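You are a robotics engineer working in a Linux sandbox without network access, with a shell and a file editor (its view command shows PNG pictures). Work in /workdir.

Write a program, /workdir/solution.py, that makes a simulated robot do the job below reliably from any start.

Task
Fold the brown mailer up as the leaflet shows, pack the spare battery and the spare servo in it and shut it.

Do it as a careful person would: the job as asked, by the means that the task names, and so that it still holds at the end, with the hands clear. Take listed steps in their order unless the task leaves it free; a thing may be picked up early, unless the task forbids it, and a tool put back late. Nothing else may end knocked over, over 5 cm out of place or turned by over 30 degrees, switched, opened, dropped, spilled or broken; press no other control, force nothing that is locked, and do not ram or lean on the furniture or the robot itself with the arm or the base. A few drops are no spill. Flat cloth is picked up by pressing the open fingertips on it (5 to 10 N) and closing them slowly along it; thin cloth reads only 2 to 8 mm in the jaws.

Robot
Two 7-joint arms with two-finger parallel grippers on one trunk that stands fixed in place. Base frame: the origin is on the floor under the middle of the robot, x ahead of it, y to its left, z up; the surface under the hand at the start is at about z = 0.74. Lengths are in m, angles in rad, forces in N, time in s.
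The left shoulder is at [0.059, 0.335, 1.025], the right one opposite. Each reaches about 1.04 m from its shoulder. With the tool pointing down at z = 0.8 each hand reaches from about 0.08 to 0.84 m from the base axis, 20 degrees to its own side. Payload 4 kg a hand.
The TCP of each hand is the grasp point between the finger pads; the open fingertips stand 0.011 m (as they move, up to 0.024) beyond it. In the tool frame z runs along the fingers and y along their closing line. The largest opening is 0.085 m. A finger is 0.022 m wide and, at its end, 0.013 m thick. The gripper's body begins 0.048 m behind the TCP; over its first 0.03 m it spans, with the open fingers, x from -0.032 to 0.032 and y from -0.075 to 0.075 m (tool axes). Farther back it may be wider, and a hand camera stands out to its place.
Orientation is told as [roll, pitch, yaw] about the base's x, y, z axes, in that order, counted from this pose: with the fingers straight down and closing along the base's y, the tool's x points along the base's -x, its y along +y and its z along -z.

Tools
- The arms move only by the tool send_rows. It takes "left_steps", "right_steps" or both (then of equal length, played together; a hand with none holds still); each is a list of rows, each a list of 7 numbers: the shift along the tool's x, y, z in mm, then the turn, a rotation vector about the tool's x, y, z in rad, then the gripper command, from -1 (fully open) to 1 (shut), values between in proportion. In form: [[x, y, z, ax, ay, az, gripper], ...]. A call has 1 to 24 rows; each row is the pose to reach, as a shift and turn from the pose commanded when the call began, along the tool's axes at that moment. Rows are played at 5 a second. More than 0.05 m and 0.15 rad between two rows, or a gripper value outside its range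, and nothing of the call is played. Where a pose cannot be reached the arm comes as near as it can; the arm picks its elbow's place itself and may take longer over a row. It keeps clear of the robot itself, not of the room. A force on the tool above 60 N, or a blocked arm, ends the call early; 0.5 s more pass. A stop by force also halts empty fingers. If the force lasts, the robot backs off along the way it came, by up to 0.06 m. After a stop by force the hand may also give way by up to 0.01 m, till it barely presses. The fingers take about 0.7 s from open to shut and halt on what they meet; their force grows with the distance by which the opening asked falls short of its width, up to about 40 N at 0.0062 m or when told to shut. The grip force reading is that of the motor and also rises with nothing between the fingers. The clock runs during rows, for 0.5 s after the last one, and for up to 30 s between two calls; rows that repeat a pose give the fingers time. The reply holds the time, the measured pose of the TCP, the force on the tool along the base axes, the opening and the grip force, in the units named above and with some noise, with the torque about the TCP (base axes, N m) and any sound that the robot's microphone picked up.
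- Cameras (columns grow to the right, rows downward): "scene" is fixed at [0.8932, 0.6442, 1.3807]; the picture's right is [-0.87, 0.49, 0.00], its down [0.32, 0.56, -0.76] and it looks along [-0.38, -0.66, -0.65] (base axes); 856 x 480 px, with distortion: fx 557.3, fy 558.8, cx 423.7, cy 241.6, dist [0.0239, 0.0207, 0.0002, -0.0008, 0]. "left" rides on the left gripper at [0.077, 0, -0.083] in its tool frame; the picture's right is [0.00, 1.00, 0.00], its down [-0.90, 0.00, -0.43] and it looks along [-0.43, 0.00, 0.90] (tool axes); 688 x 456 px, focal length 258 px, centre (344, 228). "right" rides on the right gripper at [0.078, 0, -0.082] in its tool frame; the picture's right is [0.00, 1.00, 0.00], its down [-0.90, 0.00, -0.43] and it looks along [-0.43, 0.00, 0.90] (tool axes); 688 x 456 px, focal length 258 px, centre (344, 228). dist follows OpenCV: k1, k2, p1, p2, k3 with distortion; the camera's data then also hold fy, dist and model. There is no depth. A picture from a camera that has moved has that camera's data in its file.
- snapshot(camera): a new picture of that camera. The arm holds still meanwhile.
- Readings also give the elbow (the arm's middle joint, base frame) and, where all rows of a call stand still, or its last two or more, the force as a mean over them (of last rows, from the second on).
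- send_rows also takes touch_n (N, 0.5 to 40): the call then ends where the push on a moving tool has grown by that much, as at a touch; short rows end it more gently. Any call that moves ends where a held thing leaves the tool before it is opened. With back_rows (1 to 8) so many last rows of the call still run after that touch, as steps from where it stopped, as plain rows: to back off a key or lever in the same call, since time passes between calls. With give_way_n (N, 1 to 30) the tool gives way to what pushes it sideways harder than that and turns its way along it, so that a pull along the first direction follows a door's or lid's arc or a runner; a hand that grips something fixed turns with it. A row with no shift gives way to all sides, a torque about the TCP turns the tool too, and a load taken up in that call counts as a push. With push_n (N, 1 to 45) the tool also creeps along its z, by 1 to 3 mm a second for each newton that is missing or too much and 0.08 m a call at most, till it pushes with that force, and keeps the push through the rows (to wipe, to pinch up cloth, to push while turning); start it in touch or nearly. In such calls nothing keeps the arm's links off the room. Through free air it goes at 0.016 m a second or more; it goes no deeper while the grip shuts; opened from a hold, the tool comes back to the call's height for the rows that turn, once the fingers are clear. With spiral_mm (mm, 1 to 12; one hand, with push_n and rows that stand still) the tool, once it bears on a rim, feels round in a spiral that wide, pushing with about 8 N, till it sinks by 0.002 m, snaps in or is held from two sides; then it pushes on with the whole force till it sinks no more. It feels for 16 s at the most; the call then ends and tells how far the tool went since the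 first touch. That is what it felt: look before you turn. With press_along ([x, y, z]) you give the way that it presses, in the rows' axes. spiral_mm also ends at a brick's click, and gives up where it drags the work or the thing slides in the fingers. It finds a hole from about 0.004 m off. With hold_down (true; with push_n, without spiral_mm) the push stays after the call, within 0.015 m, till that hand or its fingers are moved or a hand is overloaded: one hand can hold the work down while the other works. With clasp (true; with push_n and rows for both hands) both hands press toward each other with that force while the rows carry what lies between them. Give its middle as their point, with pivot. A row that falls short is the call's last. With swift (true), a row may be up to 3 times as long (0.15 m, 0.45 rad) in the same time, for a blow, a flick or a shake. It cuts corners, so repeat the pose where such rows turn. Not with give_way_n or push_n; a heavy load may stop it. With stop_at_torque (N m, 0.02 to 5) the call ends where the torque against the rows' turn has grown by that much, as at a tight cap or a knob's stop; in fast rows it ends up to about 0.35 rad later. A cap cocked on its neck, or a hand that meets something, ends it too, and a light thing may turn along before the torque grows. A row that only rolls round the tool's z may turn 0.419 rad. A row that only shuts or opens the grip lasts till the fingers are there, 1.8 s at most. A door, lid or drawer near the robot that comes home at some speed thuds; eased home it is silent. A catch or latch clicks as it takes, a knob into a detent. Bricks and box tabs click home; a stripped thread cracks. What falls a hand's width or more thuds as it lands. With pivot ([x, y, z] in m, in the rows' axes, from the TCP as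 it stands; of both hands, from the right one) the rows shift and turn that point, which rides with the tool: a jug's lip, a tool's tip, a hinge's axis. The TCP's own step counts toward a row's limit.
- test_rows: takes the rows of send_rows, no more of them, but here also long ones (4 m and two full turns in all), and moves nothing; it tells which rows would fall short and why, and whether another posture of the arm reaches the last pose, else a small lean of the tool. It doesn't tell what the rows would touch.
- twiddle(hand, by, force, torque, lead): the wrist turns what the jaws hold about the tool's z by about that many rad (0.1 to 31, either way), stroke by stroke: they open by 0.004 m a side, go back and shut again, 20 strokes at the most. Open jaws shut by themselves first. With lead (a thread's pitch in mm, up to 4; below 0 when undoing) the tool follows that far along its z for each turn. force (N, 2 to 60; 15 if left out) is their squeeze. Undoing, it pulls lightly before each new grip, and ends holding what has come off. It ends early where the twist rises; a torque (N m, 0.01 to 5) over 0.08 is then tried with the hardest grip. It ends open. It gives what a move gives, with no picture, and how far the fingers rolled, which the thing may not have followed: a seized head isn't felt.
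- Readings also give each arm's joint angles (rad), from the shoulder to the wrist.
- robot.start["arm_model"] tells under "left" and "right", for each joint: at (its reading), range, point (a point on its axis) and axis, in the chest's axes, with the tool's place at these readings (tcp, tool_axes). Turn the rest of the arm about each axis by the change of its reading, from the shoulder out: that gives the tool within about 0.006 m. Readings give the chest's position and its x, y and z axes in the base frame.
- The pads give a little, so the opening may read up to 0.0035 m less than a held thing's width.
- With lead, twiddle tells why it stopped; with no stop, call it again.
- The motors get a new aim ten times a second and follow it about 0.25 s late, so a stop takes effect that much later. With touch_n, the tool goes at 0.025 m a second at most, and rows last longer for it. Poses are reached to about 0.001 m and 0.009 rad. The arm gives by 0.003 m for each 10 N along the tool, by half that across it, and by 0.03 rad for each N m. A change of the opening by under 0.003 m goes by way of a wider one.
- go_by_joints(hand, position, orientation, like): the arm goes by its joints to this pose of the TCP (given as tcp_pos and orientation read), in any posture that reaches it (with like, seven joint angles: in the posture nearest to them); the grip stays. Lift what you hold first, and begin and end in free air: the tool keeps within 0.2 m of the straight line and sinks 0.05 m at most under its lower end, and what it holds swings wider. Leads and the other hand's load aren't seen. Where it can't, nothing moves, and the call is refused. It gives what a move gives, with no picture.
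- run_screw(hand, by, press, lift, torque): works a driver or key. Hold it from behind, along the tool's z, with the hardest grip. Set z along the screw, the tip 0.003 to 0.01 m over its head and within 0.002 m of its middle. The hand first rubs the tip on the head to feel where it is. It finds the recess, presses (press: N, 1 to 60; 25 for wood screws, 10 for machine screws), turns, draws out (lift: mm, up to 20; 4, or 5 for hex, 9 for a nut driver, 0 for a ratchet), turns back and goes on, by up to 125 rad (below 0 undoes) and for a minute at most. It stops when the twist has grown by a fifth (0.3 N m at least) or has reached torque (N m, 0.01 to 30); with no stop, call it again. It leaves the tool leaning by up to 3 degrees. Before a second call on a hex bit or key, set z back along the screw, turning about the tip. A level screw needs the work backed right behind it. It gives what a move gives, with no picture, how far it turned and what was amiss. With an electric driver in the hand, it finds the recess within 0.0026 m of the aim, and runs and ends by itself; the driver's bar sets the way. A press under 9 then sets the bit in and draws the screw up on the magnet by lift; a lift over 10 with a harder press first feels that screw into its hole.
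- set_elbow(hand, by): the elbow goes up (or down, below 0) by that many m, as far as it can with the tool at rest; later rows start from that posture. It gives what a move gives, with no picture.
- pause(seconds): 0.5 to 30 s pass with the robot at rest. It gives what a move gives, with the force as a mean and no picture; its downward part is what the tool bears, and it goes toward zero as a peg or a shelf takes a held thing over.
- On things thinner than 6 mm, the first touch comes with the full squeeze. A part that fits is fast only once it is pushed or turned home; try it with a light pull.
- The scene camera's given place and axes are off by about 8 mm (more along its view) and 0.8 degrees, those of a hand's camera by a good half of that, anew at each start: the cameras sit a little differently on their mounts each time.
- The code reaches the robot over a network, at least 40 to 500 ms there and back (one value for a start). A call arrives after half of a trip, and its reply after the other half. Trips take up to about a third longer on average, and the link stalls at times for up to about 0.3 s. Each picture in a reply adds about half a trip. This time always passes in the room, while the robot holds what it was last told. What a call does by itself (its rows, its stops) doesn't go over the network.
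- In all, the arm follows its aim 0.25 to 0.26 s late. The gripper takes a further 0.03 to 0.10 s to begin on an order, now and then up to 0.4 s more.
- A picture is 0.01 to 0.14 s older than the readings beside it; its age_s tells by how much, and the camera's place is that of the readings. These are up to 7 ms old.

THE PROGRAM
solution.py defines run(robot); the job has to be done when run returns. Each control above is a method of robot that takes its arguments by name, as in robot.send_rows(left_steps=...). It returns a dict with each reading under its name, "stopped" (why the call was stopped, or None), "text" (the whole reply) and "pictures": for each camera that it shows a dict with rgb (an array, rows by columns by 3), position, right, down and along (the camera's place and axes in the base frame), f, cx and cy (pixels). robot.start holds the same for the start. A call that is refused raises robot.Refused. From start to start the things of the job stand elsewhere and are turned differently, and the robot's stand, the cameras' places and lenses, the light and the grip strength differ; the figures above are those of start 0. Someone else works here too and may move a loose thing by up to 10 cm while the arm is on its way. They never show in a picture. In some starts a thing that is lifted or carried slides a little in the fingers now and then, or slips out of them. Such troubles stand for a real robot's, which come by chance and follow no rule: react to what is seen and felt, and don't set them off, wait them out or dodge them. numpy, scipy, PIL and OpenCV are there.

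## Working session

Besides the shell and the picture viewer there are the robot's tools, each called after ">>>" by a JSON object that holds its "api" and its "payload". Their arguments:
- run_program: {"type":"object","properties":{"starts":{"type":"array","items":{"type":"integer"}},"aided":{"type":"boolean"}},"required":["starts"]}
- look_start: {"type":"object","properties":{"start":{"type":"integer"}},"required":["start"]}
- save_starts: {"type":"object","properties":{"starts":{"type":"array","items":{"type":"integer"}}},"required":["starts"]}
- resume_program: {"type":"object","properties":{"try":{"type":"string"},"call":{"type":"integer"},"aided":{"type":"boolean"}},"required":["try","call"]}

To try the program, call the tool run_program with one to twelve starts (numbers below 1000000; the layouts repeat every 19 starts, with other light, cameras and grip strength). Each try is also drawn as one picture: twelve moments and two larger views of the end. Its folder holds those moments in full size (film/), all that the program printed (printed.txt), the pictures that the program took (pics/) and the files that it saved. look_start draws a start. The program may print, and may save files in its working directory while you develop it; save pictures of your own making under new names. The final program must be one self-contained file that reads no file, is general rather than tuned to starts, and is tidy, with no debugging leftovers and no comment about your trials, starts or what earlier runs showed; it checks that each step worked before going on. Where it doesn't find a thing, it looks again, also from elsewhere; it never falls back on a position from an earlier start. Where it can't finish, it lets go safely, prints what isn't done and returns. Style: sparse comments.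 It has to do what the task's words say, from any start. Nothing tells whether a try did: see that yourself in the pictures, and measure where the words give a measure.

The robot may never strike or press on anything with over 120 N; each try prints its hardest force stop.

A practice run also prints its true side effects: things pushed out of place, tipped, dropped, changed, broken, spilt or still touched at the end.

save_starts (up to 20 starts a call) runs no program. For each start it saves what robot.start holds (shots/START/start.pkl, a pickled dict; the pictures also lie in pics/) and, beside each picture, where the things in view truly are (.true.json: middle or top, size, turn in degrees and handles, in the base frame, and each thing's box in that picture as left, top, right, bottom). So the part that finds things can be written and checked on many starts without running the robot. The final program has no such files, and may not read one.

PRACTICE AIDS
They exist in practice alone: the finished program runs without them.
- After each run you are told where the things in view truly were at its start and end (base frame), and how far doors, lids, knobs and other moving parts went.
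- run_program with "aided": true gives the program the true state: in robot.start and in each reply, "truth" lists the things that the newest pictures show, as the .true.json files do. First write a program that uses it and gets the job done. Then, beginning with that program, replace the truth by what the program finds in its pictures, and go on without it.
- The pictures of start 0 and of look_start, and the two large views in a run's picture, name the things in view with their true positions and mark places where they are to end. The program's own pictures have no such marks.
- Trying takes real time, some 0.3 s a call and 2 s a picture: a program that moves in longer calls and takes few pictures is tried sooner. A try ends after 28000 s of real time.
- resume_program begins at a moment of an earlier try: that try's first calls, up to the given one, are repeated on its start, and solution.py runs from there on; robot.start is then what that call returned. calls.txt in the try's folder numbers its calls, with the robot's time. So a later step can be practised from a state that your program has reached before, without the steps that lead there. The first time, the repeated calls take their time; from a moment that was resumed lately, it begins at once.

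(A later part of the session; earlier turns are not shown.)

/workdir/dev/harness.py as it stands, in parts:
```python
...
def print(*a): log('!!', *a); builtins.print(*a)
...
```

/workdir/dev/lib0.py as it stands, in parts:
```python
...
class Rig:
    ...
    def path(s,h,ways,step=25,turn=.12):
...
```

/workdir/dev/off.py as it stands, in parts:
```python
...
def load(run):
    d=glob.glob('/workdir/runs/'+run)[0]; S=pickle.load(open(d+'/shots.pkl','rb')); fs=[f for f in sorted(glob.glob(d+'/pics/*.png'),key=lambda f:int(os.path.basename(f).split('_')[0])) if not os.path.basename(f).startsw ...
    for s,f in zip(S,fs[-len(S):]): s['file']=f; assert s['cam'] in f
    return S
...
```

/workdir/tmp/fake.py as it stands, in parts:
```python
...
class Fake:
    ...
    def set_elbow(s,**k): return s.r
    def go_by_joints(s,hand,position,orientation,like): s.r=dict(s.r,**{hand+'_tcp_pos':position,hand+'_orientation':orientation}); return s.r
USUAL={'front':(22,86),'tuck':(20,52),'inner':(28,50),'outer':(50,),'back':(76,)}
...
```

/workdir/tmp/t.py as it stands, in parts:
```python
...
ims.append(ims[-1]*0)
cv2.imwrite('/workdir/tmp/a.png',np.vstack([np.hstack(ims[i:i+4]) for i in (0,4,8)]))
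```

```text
truly, at the end (base frame, m): brown mailer middle [0.463, 0.019, 0.741], turned -90.0 degrees; brown mailer left wall top middle [0.462, 0.094, 0.794], turned to 94.0 degrees (shut 90.0, open 0.0); brown mailer right wall top middle [0.463, -0.056, 0.794], turned to 93.8 degrees (shut 90.0, open 0.0); brown mailer left outer wall middle [0.462, 0.097, 0.768], turned to 89.5 degrees (shut 90.0, open 0.0); brown mailer right outer wall middle [0.463, -0.06, 0.768], turned to 89.5 degrees (shut 90.0, open 0.0); brown mailer left lid wing middle [0.463, 0.084, 0.774], turned to 96.5 degrees (shut 90.0, open 0.0); brown mailer left inner wall middle [0.462, 0.09, 0.768], turned to 85.2 degrees (shut 90.0, open 0.0); brown mailer right lid wing middle [0.464, -0.046, 0.774], turned to 95.3 degrees (shut 90.0, open 0.0); brown mailer right inner wall middle [0.463, -0.053, 0.768], turned to 85.4 degrees (shut 90.0, open 0.0); brown mailer lid middle [0.463, 0.019, 0.793], turned to 90.7 degrees (shut 90.0, open 0.0); brown mailer front wall middle [0.416, 0.019, 0.768], turned to 89.0 degrees (shut 90.0, open 0.0); brown mailer tuck flap middle [0.419, 0.019, 0.768], turned to 88.8 degrees (shut 90.0, open 0.0); brown mailer back wall middle [0.508, 0.019, 0.768], turned to 91.4 degrees (shut 90.0, open 0.0); red plug middle [0.684, -0.353, 0.746], turned 0.0 degrees; push-on knob middle [0.378, 0.567, 0.748], turned -94.0 degrees; plug-in relay middle [0.448, 0.567, 0.755], turned -97.0 degrees
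truly, parts that move: brown mailer right back ear turns from 90 (shut) to 0 (open) degrees: 0 at the start, 0 to 153.9 on the way, 89.4 at the end; brown mailer right lid wing turns from 90 (shut) to 0 (open) degrees: 0 at the start, 0 to 161.5 on the way, 95.3 at the end; brown mailer right outer wall turns from 90 (shut) to 0 (open) degrees: -0 at the start, -1.3 to 90.6 on the way, 89.5 at the end; brown mailer right wall top turns from 90 (shut) to 0 (open) degrees: -0 at the start, -0.3 to 98.1 on the way, 93.8 at the end; brown mailer right inner wall turns from 90 (shut) to 0 (open) degrees: -0 at the start, -0 to 110.6 on the way, 85.4 at the end; brown mailer back wall turns from 90 (shut) to 0 (open) degrees: -0 at the start, -0 to 133.7 on the way, 91.4 at the end; brown mailer lid turns from 90 (shut) to 0 (open) degrees: -0 at the start, -3.3 to 91.5 on the way, 90.7 at the end; brown mailer right front ear turns from 90 (shut) to 0 (open) degrees: -0 at the start, -24.4 to 162.9 on the way, 89.4 at the end
The mailer is folded, packed and shut.

start 310: the program ran to its end; ended at 984 s after 440 calls; force stops 0; side effects: none; picture: runs/077_start310/film.png
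truly, at the start (base frame, m): brown mailer middle [0.426, 0.158, 0.741], turned -62.0 degrees; spare battery middle [0.36, -0.058, 0.748], turned 124.0 degrees; brown mailer inside top [0.429, 0.16, 0.743], turned -62.0 degrees; spare servo middle [0.626, -0.129, 0.749], turned -160.0 degrees; brown mailer left lid wing middle [0.512, 0.302, 0.741], turned to 0.0 degrees (shut 90.0, open 0.0); brown mailer left back ear middle [0.444, 0.276, 0.741], turned to 0.0 degrees (shut 90.0, open 0.0); brown mailer lid middle [0.553, 0.227, 0.741], turned to -0.0 degrees (shut 90.0, open 0.0); brown mailer tuck flap middle [0.612, 0.259, 0.741], turned to -0.0 degrees (shut 90.0, open 0.0); plug-in relay middle [0.398, 0.517, 0.755], turned -97.0 degrees; brown mailer back wall middle [0.49, 0.193, 0.741], turned to -0.0 degrees (shut 90.0, open 0.0); brown mailer left wall top middle [0.362, 0.277, 0.741], turned to -0.0 degrees (shut 90.0, open 0.0); brown mailer left inner wall middle [0.348, 0.303, 0.741], turned to -0.0 degrees (shut 90.0, open 0.0); brown mailer left outer wall middle [0.376, 0.251, 0.741], turned to -0.0 degrees (shut 90.0, open 0.0); brown mailer right lid wing middle [0.594, 0.151, 0.741], turned to 0.0 degrees (shut 90.0, open 0.0); plug-in relay middle [0.398, 0.582, 0.755], turned -93.0 degrees; push-on knob middle [0.328, 0.517, 0.748], turned -94.0 degrees
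truly, at the end (base frame, m): brown mailer middle [0.457, 0.018, 0.741], turned -88.0 degrees; brown mailer left wall top middle [0.454, 0.093, 0.794], turned to 94.0 degrees (shut 90.0, open 0.0); brown mailer right wall top middle [0.46, -0.057, 0.794], turned to 93.9 degrees (shut 90.0, open 0.0); brown mailer left outer wall middle [0.454, 0.096, 0.768], turned to 89.5 degrees (shut 90.0, open 0.0); brown mailer right outer wall middle [0.46, -0.06, 0.768], turned to 89.5 degrees (shut 90.0, open 0.0); brown mailer left lid wing middle [0.455, 0.083, 0.774], turned to 96.5 degrees (shut 90.0, open 0.0); brown mailer right lid wing middle [0.46, -0.047, 0.774], turned to 95.0 degrees (shut 90.0, open 0.0); brown mailer left inner wall middle [0.454, 0.089, 0.768], turned to 85.2 degrees (shut 90.0, open 0.0); brown mailer right inner wall middle [0.46, -0.053, 0.768], turned to 85.3 degrees (shut 90.0, open 0.0); brown mailer lid middle [0.457, 0.018, 0.793], turned to 90.9 degrees (shut 90.0, open 0.0); brown mailer front wall middle [0.41, 0.016, 0.768], turned to 89.0 degrees (shut 90.0, open 0.0); brown mailer tuck flap middle [0.413, 0.016, 0.768], turned to 88.7 degrees (shut 90.0, open 0.0); brown mailer back wall middle [0.503, 0.02, 0.768], turned to 91.4 degrees (shut 90.0, open 0.0); plug-in relay middle [0.398, 0.517, 0.755], turned -97.0 degrees; push-on knob middle [0.328, 0.517, 0.748], turned -94.0 degrees; red plug middle [0.634, -0.403, 0.746], turned 0.0 degrees
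truly, parts that move: brown mailer left lid wing turns from 90 (shut) to 0 (open) degrees: 0 at the start, 0 to 163.3 on the way, 96.5 at the end; brown mailer left back ear turns from 90 (shut) to 0 (open) degrees: 0 at the start, -0.1 to 158.3 on the way, 89.4 at the end; brown mailer lid turns from 90 (shut) to 0 (open) degrees: -0 at the start, -1.1 to 91.5 on the way, 90.9 at the end; brown mailer tuck flap turns from 90 (shut) to 0 (open) degrees: -0 at the start, -33.9 to 126.4 on the way, 88.7 at the end; brown mailer back wall turns from 90 (shut) to 0 (open) degrees: -0 at the start, -0 to 134.2 on the way, 91.4 at the end; brown mailer left wall top turns from 90 (shut) to 0 (open) degrees: -0 at the start, -0 to 94.7 on the way, 94 at the end; brown mailer left inner wall turns from 90 (shut) to 0 (open) degrees: -0 at the start, -0 to 110.2 on the way, 85.2 at the end; brown mailer left outer wall turns from 90 (shut) to 0 (open) degrees: -0 at the start, -0.2 to 90.7 on the way, 89.5 at the end
raising the front wall: the battery was not gripped
packing the battery: the battery slipped out
The mailer is folded, packed and shut.

start 311: the program ran to its end; ended at 931 s after 433 calls; force stops 0; side effects: none; picture: runs/077_start311/film.png
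truly, at the start (base frame, m): brown mailer middle [0.376, 0.136, 0.741], turned -69.0 degrees; spare battery middle [0.322, -0.161, 0.748], turned -138.0 degrees; brown mailer inside top [0.379, 0.137, 0.743], turned -69.0 degrees; spare servo middle [0.356, -0.077, 0.749], turned 158.0 degrees; brown mailer left lid wing middle [0.481, 0.267, 0.741], turned to 0.0 degrees (shut 90.0, open 0.0); brown mailer lid middle [0.511, 0.187, 0.741], turned to -0.0 degrees (shut 90.0, open 0.0); brown mailer left back ear middle [0.409, 0.25, 0.741], turned to 0.0 degrees (shut 90.0, open 0.0); brown mailer back wall middle [0.444, 0.161, 0.741], turned to -0.0 degrees (shut 90.0, open 0.0); brown mailer tuck flap middle [0.574, 0.21, 0.741], turned to -0.0 degrees (shut 90.0, open 0.0); brown mailer right inner wall middle [0.433, -0.018, 0.741], turned to -0.0 degrees (shut 90.0, open 0.0); brown mailer right lid wing middle [0.541, 0.106, 0.741], turned to 0.0 degrees (shut 90.0, open 0.0); brown mailer left outer wall middle [0.339, 0.234, 0.741], turned to -0.0 degrees (shut 90.0, open 0.0); brown mailer right wall top middle [0.423, 0.009, 0.741], turned to -0.0 degrees (shut 90.0, open 0.0); brown mailer right back ear middle [0.476, 0.072, 0.741], turned to 0.0 degrees (shut 90.0, open 0.0); brown mailer left wall top middle [0.328, 0.262, 0.741], turned to -0.0 degrees (shut 90.0, open 0.0); mailer leaflet middle [0.749, 0.036, 0.873], turned -94.0 degrees
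truly, at the end (base frame, m): brown mailer middle [0.461, 0.016, 0.741], turned -86.0 degrees; brown mailer left wall top middle [0.457, 0.091, 0.794], turned to 94.0 degrees (shut 90.0, open 0.0); brown mailer right wall top middle [0.466, -0.059, 0.794], turned to 93.9 degrees (shut 90.0, open 0.0); brown mailer left outer wall middle [0.456, 0.094, 0.768], turned to 89.5 degrees (shut 90.0, open 0.0); brown mailer right outer wall middle [0.466, -0.062, 0.768], turned to 89.5 degrees (shut 90.0, open 0.0); brown mailer left lid wing middle [0.458, 0.081, 0.774], turned to 95.6 degrees (shut 90.0, open 0.0); brown mailer right lid wing middle [0.466, -0.049, 0.774], turned to 95.3 degrees (shut 90.0, open 0.0); brown mailer left inner wall middle [0.457, 0.087, 0.768], turned to 85.2 degrees (shut 90.0, open 0.0); brown mailer right inner wall middle [0.466, -0.055, 0.768], turned to 85.3 degrees (shut 90.0, open 0.0); brown mailer lid middle [0.462, 0.016, 0.793], turned to 90.8 degrees (shut 90.0, open 0.0); brown mailer front wall middle [0.414, 0.013, 0.768], turned to 89.0 degrees (shut 90.0, open 0.0); brown mailer back wall middle [0.507, 0.019, 0.768], turned to 91.4 degrees (shut 90.0, open 0.0); red plug middle [0.634, -0.353, 0.746], turned 0.0 degrees; yellow plug middle [0.693, -0.351, 0.746], turned 0.0 degrees; mailer leaflet middle [0.749, 0.036, 0.873], turned -94.0 degrees; plug-in relay middle [0.398, 0.567, 0.755], turned -97.0 degrees
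truly, parts that move: brown mailer left lid wing turns from 90 (shut) to 0 (open) degrees: 0 at the start, 0 to 162.6 on the way, 95.6 at the end; brown mailer lid turns from 90 (shut) to 0 (open) degrees: -0 at the start, -4.6 to 91.3 on the way, 90.8 at the end; brown mailer left back ear turns from 90 (shut) to 0 (open) degrees: 0 at the start, 0 to 158.4 on the way, 89.4 at the end; brown mailer back wall turns from 90 (shut) to 0 (open) degrees: -0 at the start, -0.1 to 133.7 on the way, 91.4 at the end; brown mailer tuck flap turns from 90 (shut) to 0 (open) degrees: -0 at the start, -33.3 to 105.4 on the way, 88.7 at the end; brown mailer right inner wall turns from 90 (shut) to 0 (open) degrees: -0 at the start, -0 to 109.7 on the way, 85.3 at the end; brown mailer right lid wing turns from 90 (shut) to 0 (open) degrees: 0 at the start, 0 to 162.1 on the way, 95.3 at the end; brown mailer left outer wall turns from 90 (shut) to 0 (open) degrees: -0 at the start, -0.2 to 90.9 on the way, 89.5 at the end
raising the front wall: the servo was not gripped
The mailer is folded, packed and shut.

start 312: the program ran to its end; ended at 958 s after 430 calls; force stops 0; side effects: none; picture: runs/077_start312/film.png
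truly, at the start (base frame, m): brown mailer middle [0.363, 0.096, 0.741], turned -106.0 degrees; spare battery middle [0.561, -0.058, 0.748], turned 131.0 degrees; brown mailer inside top [0.367, 0.095, 0.743], turned -106.0 degrees; spare servo middle [0.434, -0.165, 0.749], turned -67.0 degrees; brown mailer left lid wing middle [0.526, 0.138, 0.741], turned to 0.0 degrees (shut 90.0, open 0.0); brown mailer left back ear middle [0.458, 0.167, 0.741], turned to 0.0 degrees (shut 90.0, open 0.0); brown mailer lid middle [0.502, 0.056, 0.741], turned to -0.0 degrees (shut 90.0, open 0.0); brown mailer left outer wall middle [0.392, 0.197, 0.741], turned to -0.0 degrees (shut 90.0, open 0.0); brown mailer left wall top middle [0.4, 0.225, 0.741], turned to -0.0 degrees (shut 90.0, open 0.0); brown mailer back wall middle [0.433, 0.076, 0.741], turned to -0.0 degrees (shut 90.0, open 0.0); brown mailer left inner wall middle [0.408, 0.253, 0.741], turned to -0.0 degrees (shut 90.0, open 0.0); brown mailer tuck flap middle [0.567, 0.037, 0.741], turned to -0.0 degrees (shut 90.0, open 0.0); mailer leaflet middle [0.764, 0.077, 0.873], turned -82.0 degrees; red plug middle [0.634, -0.303, 0.746], turned 0.0 degrees; brown mailer left front ear middle [0.321, 0.207, 0.741], turned to -0.0 degrees (shut 90.0, open 0.0); brown mailer right lid wing middle [0.478, -0.027, 0.741], turned to 0.0 degrees (shut 90.0, open 0.0)
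truly, at the end (base frame, m): brown mailer middle [0.479, 0.021, 0.741], turned -91.0 degrees; brown mailer left wall top middle [0.48, 0.096, 0.794], turned to 94.0 degrees (shut 90.0, open 0.0); brown mailer right wall top middle [0.478, -0.055, 0.794], turned to 93.9 degrees (shut 90.0, open 0.0); brown mailer left outer wall middle [0.48, 0.099, 0.768], turned to 89.5 degrees (shut 90.0, open 0.0); brown mailer right outer wall middle [0.478, -0.058, 0.768], turned to 89.5 degrees (shut 90.0, open 0.0); brown mailer right lid wing middle [0.479, -0.045, 0.774], turned to 95.1 degrees (shut 90.0, open 0.0); brown mailer left lid wing middle [0.481, 0.086, 0.774], turned to 95.7 degrees (shut 90.0, open 0.0); brown mailer left inner wall middle [0.48, 0.092, 0.768], turned to 85.3 degrees (shut 90.0, open 0.0); brown mailer right inner wall middle [0.478, -0.051, 0.768], turned to 85.3 degrees (shut 90.0, open 0.0); brown mailer lid middle [0.479, 0.021, 0.792], turned to 91.2 degrees (shut 90.0, open 0.0); brown mailer front wall middle [0.432, 0.021, 0.768], turned to 89.0 degrees (shut 90.0, open 0.0); brown mailer back wall middle [0.525, 0.02, 0.768], turned to 91.4 degrees (shut 90.0, open 0.0); red plug middle [0.634, -0.303, 0.746], turned 0.0 degrees; yellow plug middle [0.693, -0.301, 0.746], turned 0.0 degrees; mailer leaflet middle [0.764, 0.077, 0.873], turned -82.0 degrees; blue plug middle [0.753, -0.301, 0.746], turned 0.0 degrees
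truly, parts that move: brown mailer left lid wing turns from 90 (shut) to 0 (open) degrees: 0 at the start, 0 to 162.5 on the way, 95.7 at the end; brown mailer left back ear turns from 90 (shut) to 0 (open) degrees: 0 at the start, -0.1 to 157.2 on the way, 89.4 at the end; brown mailer lid turns from 90 (shut) to 0 (open) degrees: -0 at the start, -4.2 to 91.5 on the way, 91.2 at the end; brown mailer left outer wall turns from 90 (shut) to 0 (open) degrees: -0 at the start, -0.2 to 90.7 on the way, 89.5 at the end; brown mailer left wall top turns from 90 (shut) to 0 (open) degrees: -0 at the start, -0 to 94.3 on the way, 94 at the end; brown mailer back wall turns from 90 (shut) to 0 (open) degrees: -0 at the start, -0.1 to 134.1 on the way, 91.4 at the end; brown mailer left inner wall turns from 90 (shut) to 0 (open) degrees: -0 at the start, -0 to 110.5 on the way, 85.3 at the end; brown mailer tuck flap turns from 90 (shut) to 0 (open) degrees: -0 at the start, -33.6 to 105 on the way, 88.3 at the end
raising the front wall: the battery was not gripped
The mailer is folded, packed and shut.

start 313: the program ran to its end; ended at 1016 s after 441 calls; force stops 0; side effects: none; picture: runs/077_start313/film.png
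truly, at the start (base frame, m): brown mailer middle [0.612, 0.101, 0.741], turned 156.0 degrees; spare battery middle [0.411, -0.047, 0.748], turned 98.0 degrees; brown mailer inside top [0.61, 0.097, 0.743], turned 156.0 degrees; spare servo middle [0.389, -0.161, 0.749], turned 123.0 degrees; red plug middle [0.446, -0.38, 0.746], turned -45.0 degrees; yellow plug middle [0.489, -0.42, 0.746], turned -45.0 degrees; mailer leaflet middle [0.818, -0.234, 0.873], turned -139.0 degrees; blue plug middle [0.531, -0.463, 0.746], turned -45.0 degrees; brown mailer tuck flap middle [0.525, -0.093, 0.741], turned to -0.0 degrees (shut 90.0, open 0.0); brown mailer left lid wing middle [0.631, -0.067, 0.741], turned to 0.0 degrees (shut 90.0, open 0.0); brown mailer right inner wall middle [0.463, 0.168, 0.741], turned to -0.0 degrees (shut 90.0, open 0.0); brown mailer right wall top middle [0.489, 0.156, 0.741], turned to -0.0 degrees (shut 90.0, open 0.0); brown mailer lid middle [0.553, -0.031, 0.741], turned to -0.0 degrees (shut 90.0, open 0.0); brown mailer right outer wall middle [0.516, 0.144, 0.741], turned to -0.0 degrees (shut 90.0, open 0.0); brown mailer right back ear middle [0.496, 0.074, 0.741], turned to 0.0 degrees (shut 90.0, open 0.0); brown mailer right front ear middle [0.555, 0.205, 0.741], turned to -0.0 degrees (shut 90.0, open 0.0)
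truly, at the end (base frame, m): brown mailer middle [0.467, 0.02, 0.741], turned -89.0 degrees; brown mailer left wall top middle [0.466, 0.095, 0.794], turned to 94.0 degrees (shut 90.0, open 0.0); brown mailer right wall top middle [0.468, -0.055, 0.794], turned to 93.7 degrees (shut 90.0, open 0.0); brown mailer right front ear middle [0.441, -0.055, 0.767], turned to 89.4 degrees (shut 90.0, open 0.0); brown mailer left outer wall middle [0.466, 0.099, 0.768], turned to 89.5 degrees (shut 90.0, open 0.0); brown mailer left lid wing middle [0.468, 0.085, 0.774], turned to 96.8 degrees (shut 90.0, open 0.0); brown mailer left inner wall middle [0.466, 0.091, 0.768], turned to 85.2 degrees (shut 90.0, open 0.0); brown mailer right outer wall middle [0.468, -0.058, 0.768], turned to 89.5 degrees (shut 90.0, open 0.0); brown mailer right lid wing middle [0.469, -0.045, 0.774], turned to 95.2 degrees (shut 90.0, open 0.0); brown mailer right inner wall middle [0.468, -0.051, 0.768], turned to 85.5 degrees (shut 90.0, open 0.0); brown mailer lid middle [0.467, 0.02, 0.793], turned to 91.5 degrees (shut 90.0, open 0.0); brown mailer front wall middle [0.42, 0.02, 0.768], turned to 89.4 degrees (shut 90.0, open 0.0); brown mailer tuck flap middle [0.423, 0.02, 0.768], turned to 88.0 degrees (shut 90.0, open 0.0); brown mailer back wall middle [0.513, 0.02, 0.768], turned to 91.0 degrees (shut 90.0, open 0.0); red plug middle [0.446, -0.38, 0.746], turned -45.0 degrees; yellow plug middle [0.489, -0.42, 0.746], turned -45.0 degrees
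truly, parts that move: brown mailer tuck flap turns from 90 (shut) to 0 (open) degrees: -0 at the start, -34 to 103.2 on the way, 88 at the end; brown mailer left lid wing turns from 90 (shut) to 0 (open) degrees: 0 at the start, 0 to 163.6 on the way, 96.8 at the end; brown mailer right inner wall turns from 90 (shut) to 0 (open) degrees: -0 at the start, -0 to 108.7 on the way, 85.5 at the end; brown mailer right wall top turns from 90 (shut) to 0 (open) degrees: -0 at the start, -0 to 98 on the way, 93.7 at the end; brown mailer lid turns from 90 (shut) to 0 (open) degrees: -0 at the start, -4.2 to 92.6 on the way, 91.5 at the end; brown mailer right outer wall turns from 90 (shut) to 0 (open) degrees: -0 at the start, -0 to 90.6 on the way, 89.5 at the end; brown mailer right back ear turns from 90 (shut) to 0 (open) degrees: 0 at the start, -0.1 to 153.2 on the way, 89.4 at the end; brown mailer right front ear turns from 90 (shut) to 0 (open) degrees: -0 at the start, -20.1 to 165.3 on the way, 89.4 at the end
The mailer is folded, packed and shut.
```

View /workdir/runs/077_start310/film.png

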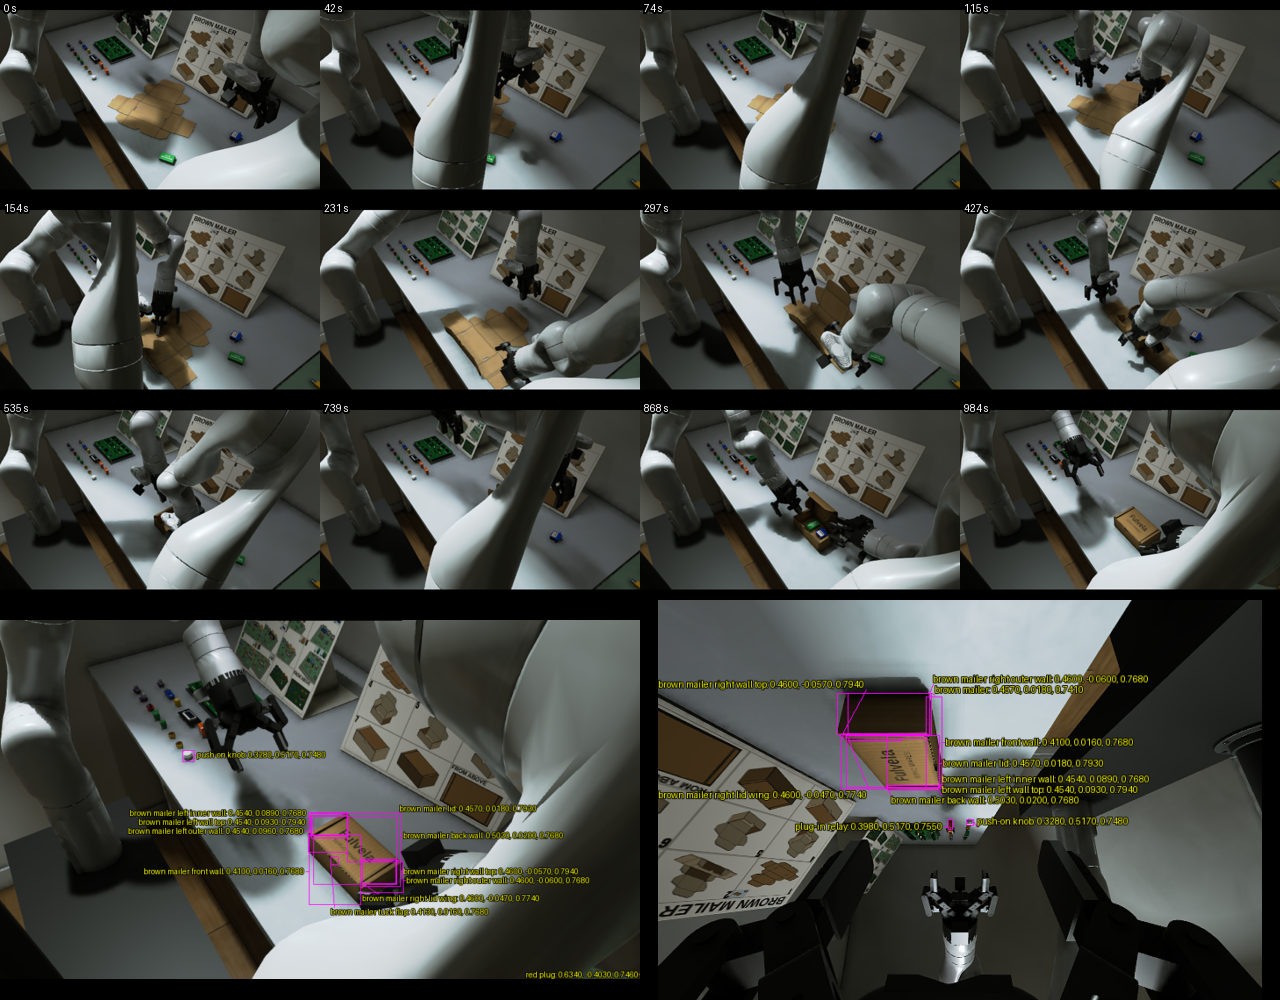

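```bash
cd /workdir; ls runs/077_start310 runs/077_start310/film; ls runs/077_start310/pics | wc -l; ls runs/077_start310/pics | tail -30; head -c 1500 runs/077_start310/calls.txt; df -h /workdir | tail -1
```

```text
runs/077_start310:
calls.txt
film
film.png
pics
printed.txt
solution.py

runs/077_start310/film:
00_0s.png
01_42s.png
02_74s.png
03_115s.png
04_154s.png
05_231s.png
06_297s.png
07_427s.png
08_535s.png
09_739s.png
10_868s.png
11_984s.png
304
442_left.json
442_left.png
450_right.json
450_right.png
451_left.json
451_left.png
453_right.json
453_right.png
454_left.json
454_left.png
467_right.json
467_right.png
468_left.json
468_left.png
471_right.json
471_right.png
472_left.json
472_left.png
475_right.json
475_right.png
476_left.json
476_left.png
480_right.json
480_right.png
481_left.json
481_left.png
490_right.json
490_right.png
491_left.json
491_left.png
1 5.7 s send_rows
2 11.2 s send_rows
3 12.3 s send_rows
4 12.4 s snapshot
5 12.7 s snapshot
6 18.5 s send_rows
7 19.6 s send_rows
8 19.7 s snapshot
9 19.9 s snapshot
10 28.1 s send_rows
11 28.2 s snapshot
12 28.5 s snapshot
13 31.5 s send_rows
14 34.9 s send_rows
15 36.0 s pause
16 38.1 s send_rows
17 38.5 s snapshot
18 38.7 s snapshot
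19 42.0 s send_rows
20 45.6 s send_rows
21 45.7 s snapshot
22 46.0 s snapshot
23 52.0 s send_rows
24 52.1 s snapshot
25 57.1 s send_rows
26 58.6 s send_rows
27 60.2 s send_rows
28 62.1 s send_rows
29 65.3 s send_rows
30 67.6 s send_rows
31 69.0 s send_rows
32 73.5 s send_rows
33 73.6 s snapshot
34 73.8 s snapshot
35 75.2 s send_rows
36 75.4 s snapshot
37 75.6 s snapshot
38 82.5 s send_rows
39 82.7 s snapshot
40 87.5 s send_rows
41 88.9 s send_rows
42 90.6 s send_rows
43 92.6 s send_rows
44 93.7 s send_rows
45 95.9 s send_rows
46 96.8 s send_rows
47 98.9 s send_rows
48 101.3 s send_rows
49 102.8 s send_rows
50 107.2 s send_rows
51 107.3 s snapshot
52 107.6 s snapshot
53 114.9 s send_rows
54 115.1 s snapshot
55 115.3 s snapshot
56 121.0 s send_rows
57 126.5 s send_rows
58 127.3 s send_rows
59 129.4 s send_rows
60 129.6 s snapshot
61 129.8 s snapshot
62 135.6 s send_rows
63 136.5 s send_rows
64 140.0 s send_rows
65 140.1 s snapshot
66 140.3 s snapshot
67 141.7 s send_rows
68 144.0 s send_rows
69 145.4 s send_rows
70 145.6 s snapshot
71 145.8 s snapshot
72 147.2 s send_rows
73 149.5 s send_rows
74 153.5 s send_rows
75 155.2 s send_rows
76 155.3 s s/dev/vda        252G  5.5G   76G   7% /
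```

```bash
cd /workdir && cat > tmp/cs.py <<'EOF'
"""cs.py GLOB: for each run the last picture that shows both items, and the last picture"""
import sys,glob,cv2,numpy as np,os,json
def hue(rgb,c):
    t=np.log(rgb.astype('f4')+10); return (t[...,c]-np.delete(t,c,-1).max(-1))>.2
tiles=[]
for d in sorted(glob.glob('/workdir/runs/'+sys.argv[1])):
    ps=sorted(glob.glob(d+'/pics/*.png'),key=lambda p:int(os.path.basename(p).split('_')[0]))
    def crop(p,w=150):
        im=cv2.imread(p); j=json.load(open(p[:-3]+'json'))
        R=np.array([j[k] for k in('right','down','along')]); q=R@(np.array([.462,.018,.765])-np.array(j['position']))
        u,v=j['cx']+j['f']*q[0]/q[2],j['cy']+j['f']*q[1]/q[2]
        w=int(.11*j['f']/q[2])
        if w<10 or w>400: return None,None
        c=cv2.getRectSubPix(im,(2*w,2*w),(float(u),float(v)))
        return cv2.resize(c,(240,240),interpolation=cv2.INTER_CUBIC),q
    best=None
    for p in ps[-32:-8]:
        c,q=crop(p)
        if c is None: continue
        m=c[50:190,50:190,::-1]
        s=min(hue(m,1).sum(),hue(m,2).sum())
        if best is None or s>.6*best[0]: best=(max(s,best[0] if best else 0),c,p)
    a=best[1]; b=crop(ps[-1])[0]
    g=lambda c:np.clip(255*(c/255.)**.7,0,255).astype('u1')
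    t=np.hstack([g(a),g(b)]); cv2.putText(t,d.split('_start')[1]+' '+os.path.basename(best[2])[:-4],(4,16),0,.55,(0,255,255),1,cv2.LINE_AA)
    tiles.append(t)
while len(tiles)%3: tiles.append(np.zeros_like(tiles[0]))
cv2.imwrite('/workdir/tmp/a.png',np.vstack([np.hstack(tiles[i:i+3]) for i in range(0,len(tiles),3)]))
EOF
cat runs/077_start310/pics/491_left.json; python tmp/cs.py '077_*'
```

```text
{"position": [0.3665, 0.301, 0.9428], "right": [0.9995, 0.0325, 0.0049], "down": [0.0064, -0.3379, 0.9411], "along": [0.0323, -0.9406, -0.3379], "f": 257.7, "cx": 344.0, "cy": 228.0, "age_s": 0.105}
```

View /workdir/tmp/a.png

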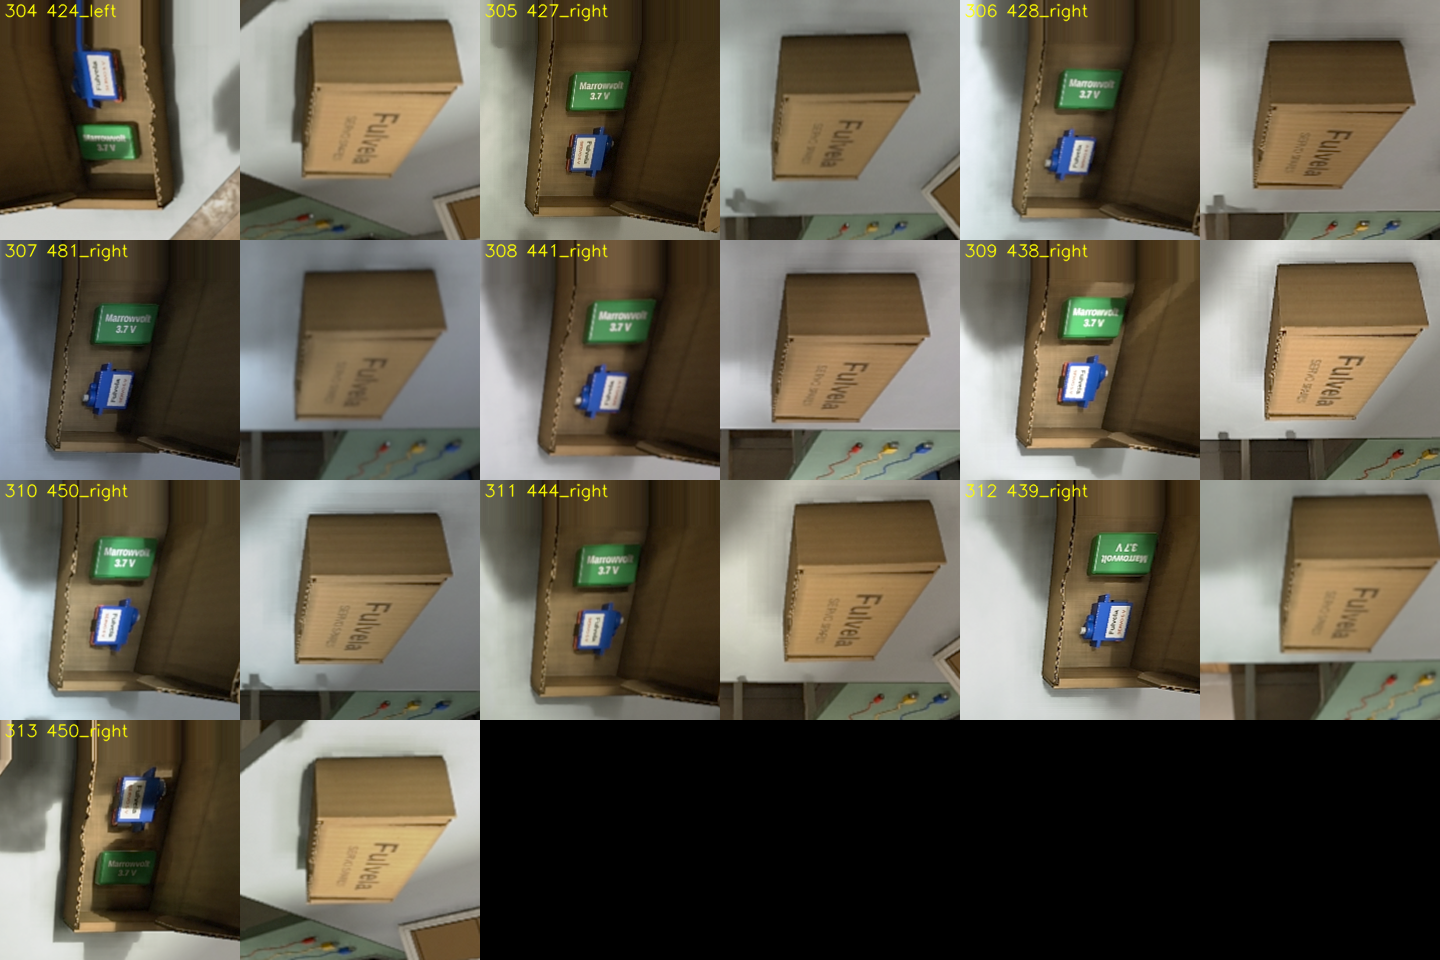

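```bash
cd /workdir && cat > tmp/tr.py <<'EOF'
"""tr.py RUN: where each item is seen in each picture (colour blob on the table plane)"""
import sys,glob,cv2,numpy as np,os,json
def hue(rgb,c):
    t=np.log(rgb.astype('f4')+10); return (t[...,c]-np.delete(t,c,-1).max(-1))>.25
d='/workdir/runs/'+sys.argv[1]
ps=sorted(glob.glob(d+'/pics/*.png'),key=lambda p:int(os.path.basename(p).split('_')[0]))
xs,ys=np.arange(150,800,2.),np.arange(-420,200,2.)
G=np.stack(np.meshgrid(xs,ys,[755.],indexing='ij'),-1)[:,:,0]/1000
last={}
for p in ps:
    if 'scene' in p: continue
    im=cv2.imread(p)[...,::-1]; j=json.load(open(p[:-3]+'json'))
    R=np.array([j[k] for k in('right','down','along')]); q=(G-np.array(j['position']))@R.T
    z=np.maximum(q[...,2],.01); u,v=(j['cx']+j['f']*q[...,0]/z).astype('f4'),(j['cy']+j['f']*q[...,1]/z).astype('f4')
    top=cv2.remap(np.ascontiguousarray(im),u,v,cv2.INTER_LINEAR)
    out=''
    for name,c in (('bat',1),('servo',2)):
        m=cv2.morphologyEx((hue(top,c)&(q[...,2]>.02)).astype('u1'),cv2.MORPH_CLOSE,np.ones((7,7)))
        n,l,st,ce=cv2.connectedComponentsWithStats(m)
        for k in range(1,n):
            if 200<st[k,4]<750 and max(st[k,2:4])<42:
                x,y=xs[0]+2*ce[k,1],ys[0]+2*ce[k,0]
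                if np.hypot(x-j['position'][0]*1e3,y-j['position'][1]*1e3)<260: out+=f' {name} ({x:.0f},{y:.0f})'
    if out: print(os.path.basename(p),np.round(np.array(j['position'])*1e3),out)
EOF
python tmp/tr.py 077_start307 | head -40
```

```text
000_right.png [ 380.  -49. 1091.]  bat (470,11)
006_right.png [ 353. -119. 1173.]  bat (471,11) servo (286,-58)
007_left.png [ 353.  180. 1173.]  bat (467,19) servo (289,-52)
011_right.png [ 586. -112. 1125.]  bat (474,23)
012_left.png [ 586.  230. 1122.]  bat (473,24)
016_right.png [ 418.    6. 1025.]  bat (475,15) servo (291,-53)
023_right.png [ 417.  -75. 1027.]  bat (475,15) servo (289,-53)
028_right.png [ 507.  -50. 1116.]  servo (288,-48)
029_left.png [ 506.  250. 1113.]  bat (471,25)
032_right.png [283. -20. 962.]  bat (466,16) servo (281,-54)
036_right.png [ 310. -172.  963.]  bat (475,14) servo (293,-53)
039_right.png [267.  67. 963.]  bat (464,15) servo (283,-55)
051_right.png [ 506.  -50. 1113.]  servo (291,-40)
052_left.png [ 506.  249. 1112.]  bat (471,24)
054_right.png [ 507.  -51. 1113.]  servo (290,-38)
055_left.png [ 507.  249. 1113.]  bat (471,24)
058_right.png [281. -11. 963.]  bat (465,16) servo (286,-46)
062_right.png [ 310. -165.  961.]  bat (476,15) servo (295,-44)
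065_right.png [266.  77. 961.]  bat (463,16) servo (285,-44)
077_right.png [ 507.  -49. 1113.]  servo (287,-25)
078_left.png [ 507.  251. 1113.]  bat (471,24)
080_right.png [ 507.  -50. 1113.]  servo (289,-26)
081_left.png [ 506.  251. 1112.]  bat (471,24)
084_right.png [279.   6. 963.]  bat (466,16) servo (282,-33)
088_right.png [ 304. -149.  961.]  bat (475,14) servo (291,-31)
091_right.png [263.  92. 962.]  bat (464,16) servo (281,-29)
105_right.png [ 506.  -51. 1114.]  servo (562,-180)
106_left.png [ 507.  250. 1113.]  bat (471,24)
109_right.png [466.  55. 960.]  bat (466,16) servo (555,-184)
122_right.png [ 506.  -49. 1114.]  servo (561,-183)
126_right.png [592. -36. 962.]  bat (616,-80) servo (557,-185)
135_right.png [403. -37. 939.]  bat (612,-81) servo (555,-183)
171_left.png [518.  53. 968.]  bat (617,-76) servo (561,-177)
176_left.png [517.  53. 968.]  bat (616,-75) servo (560,-175)
183_left.png [519.  37. 911.]  bat (615,-75)
187_left.png [501.  46. 929.]  bat (614,-75) servo (558,-175)
194_left.png [534. -45. 928.]  bat (615,-73)
198_left.png [534. -45. 928.]  bat (615,-73)
209_right.png [ 507. -133. 1112.]  servo (562,-180)
212_right.png [ 507. -134. 1112.]  servo (563,-180)
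```

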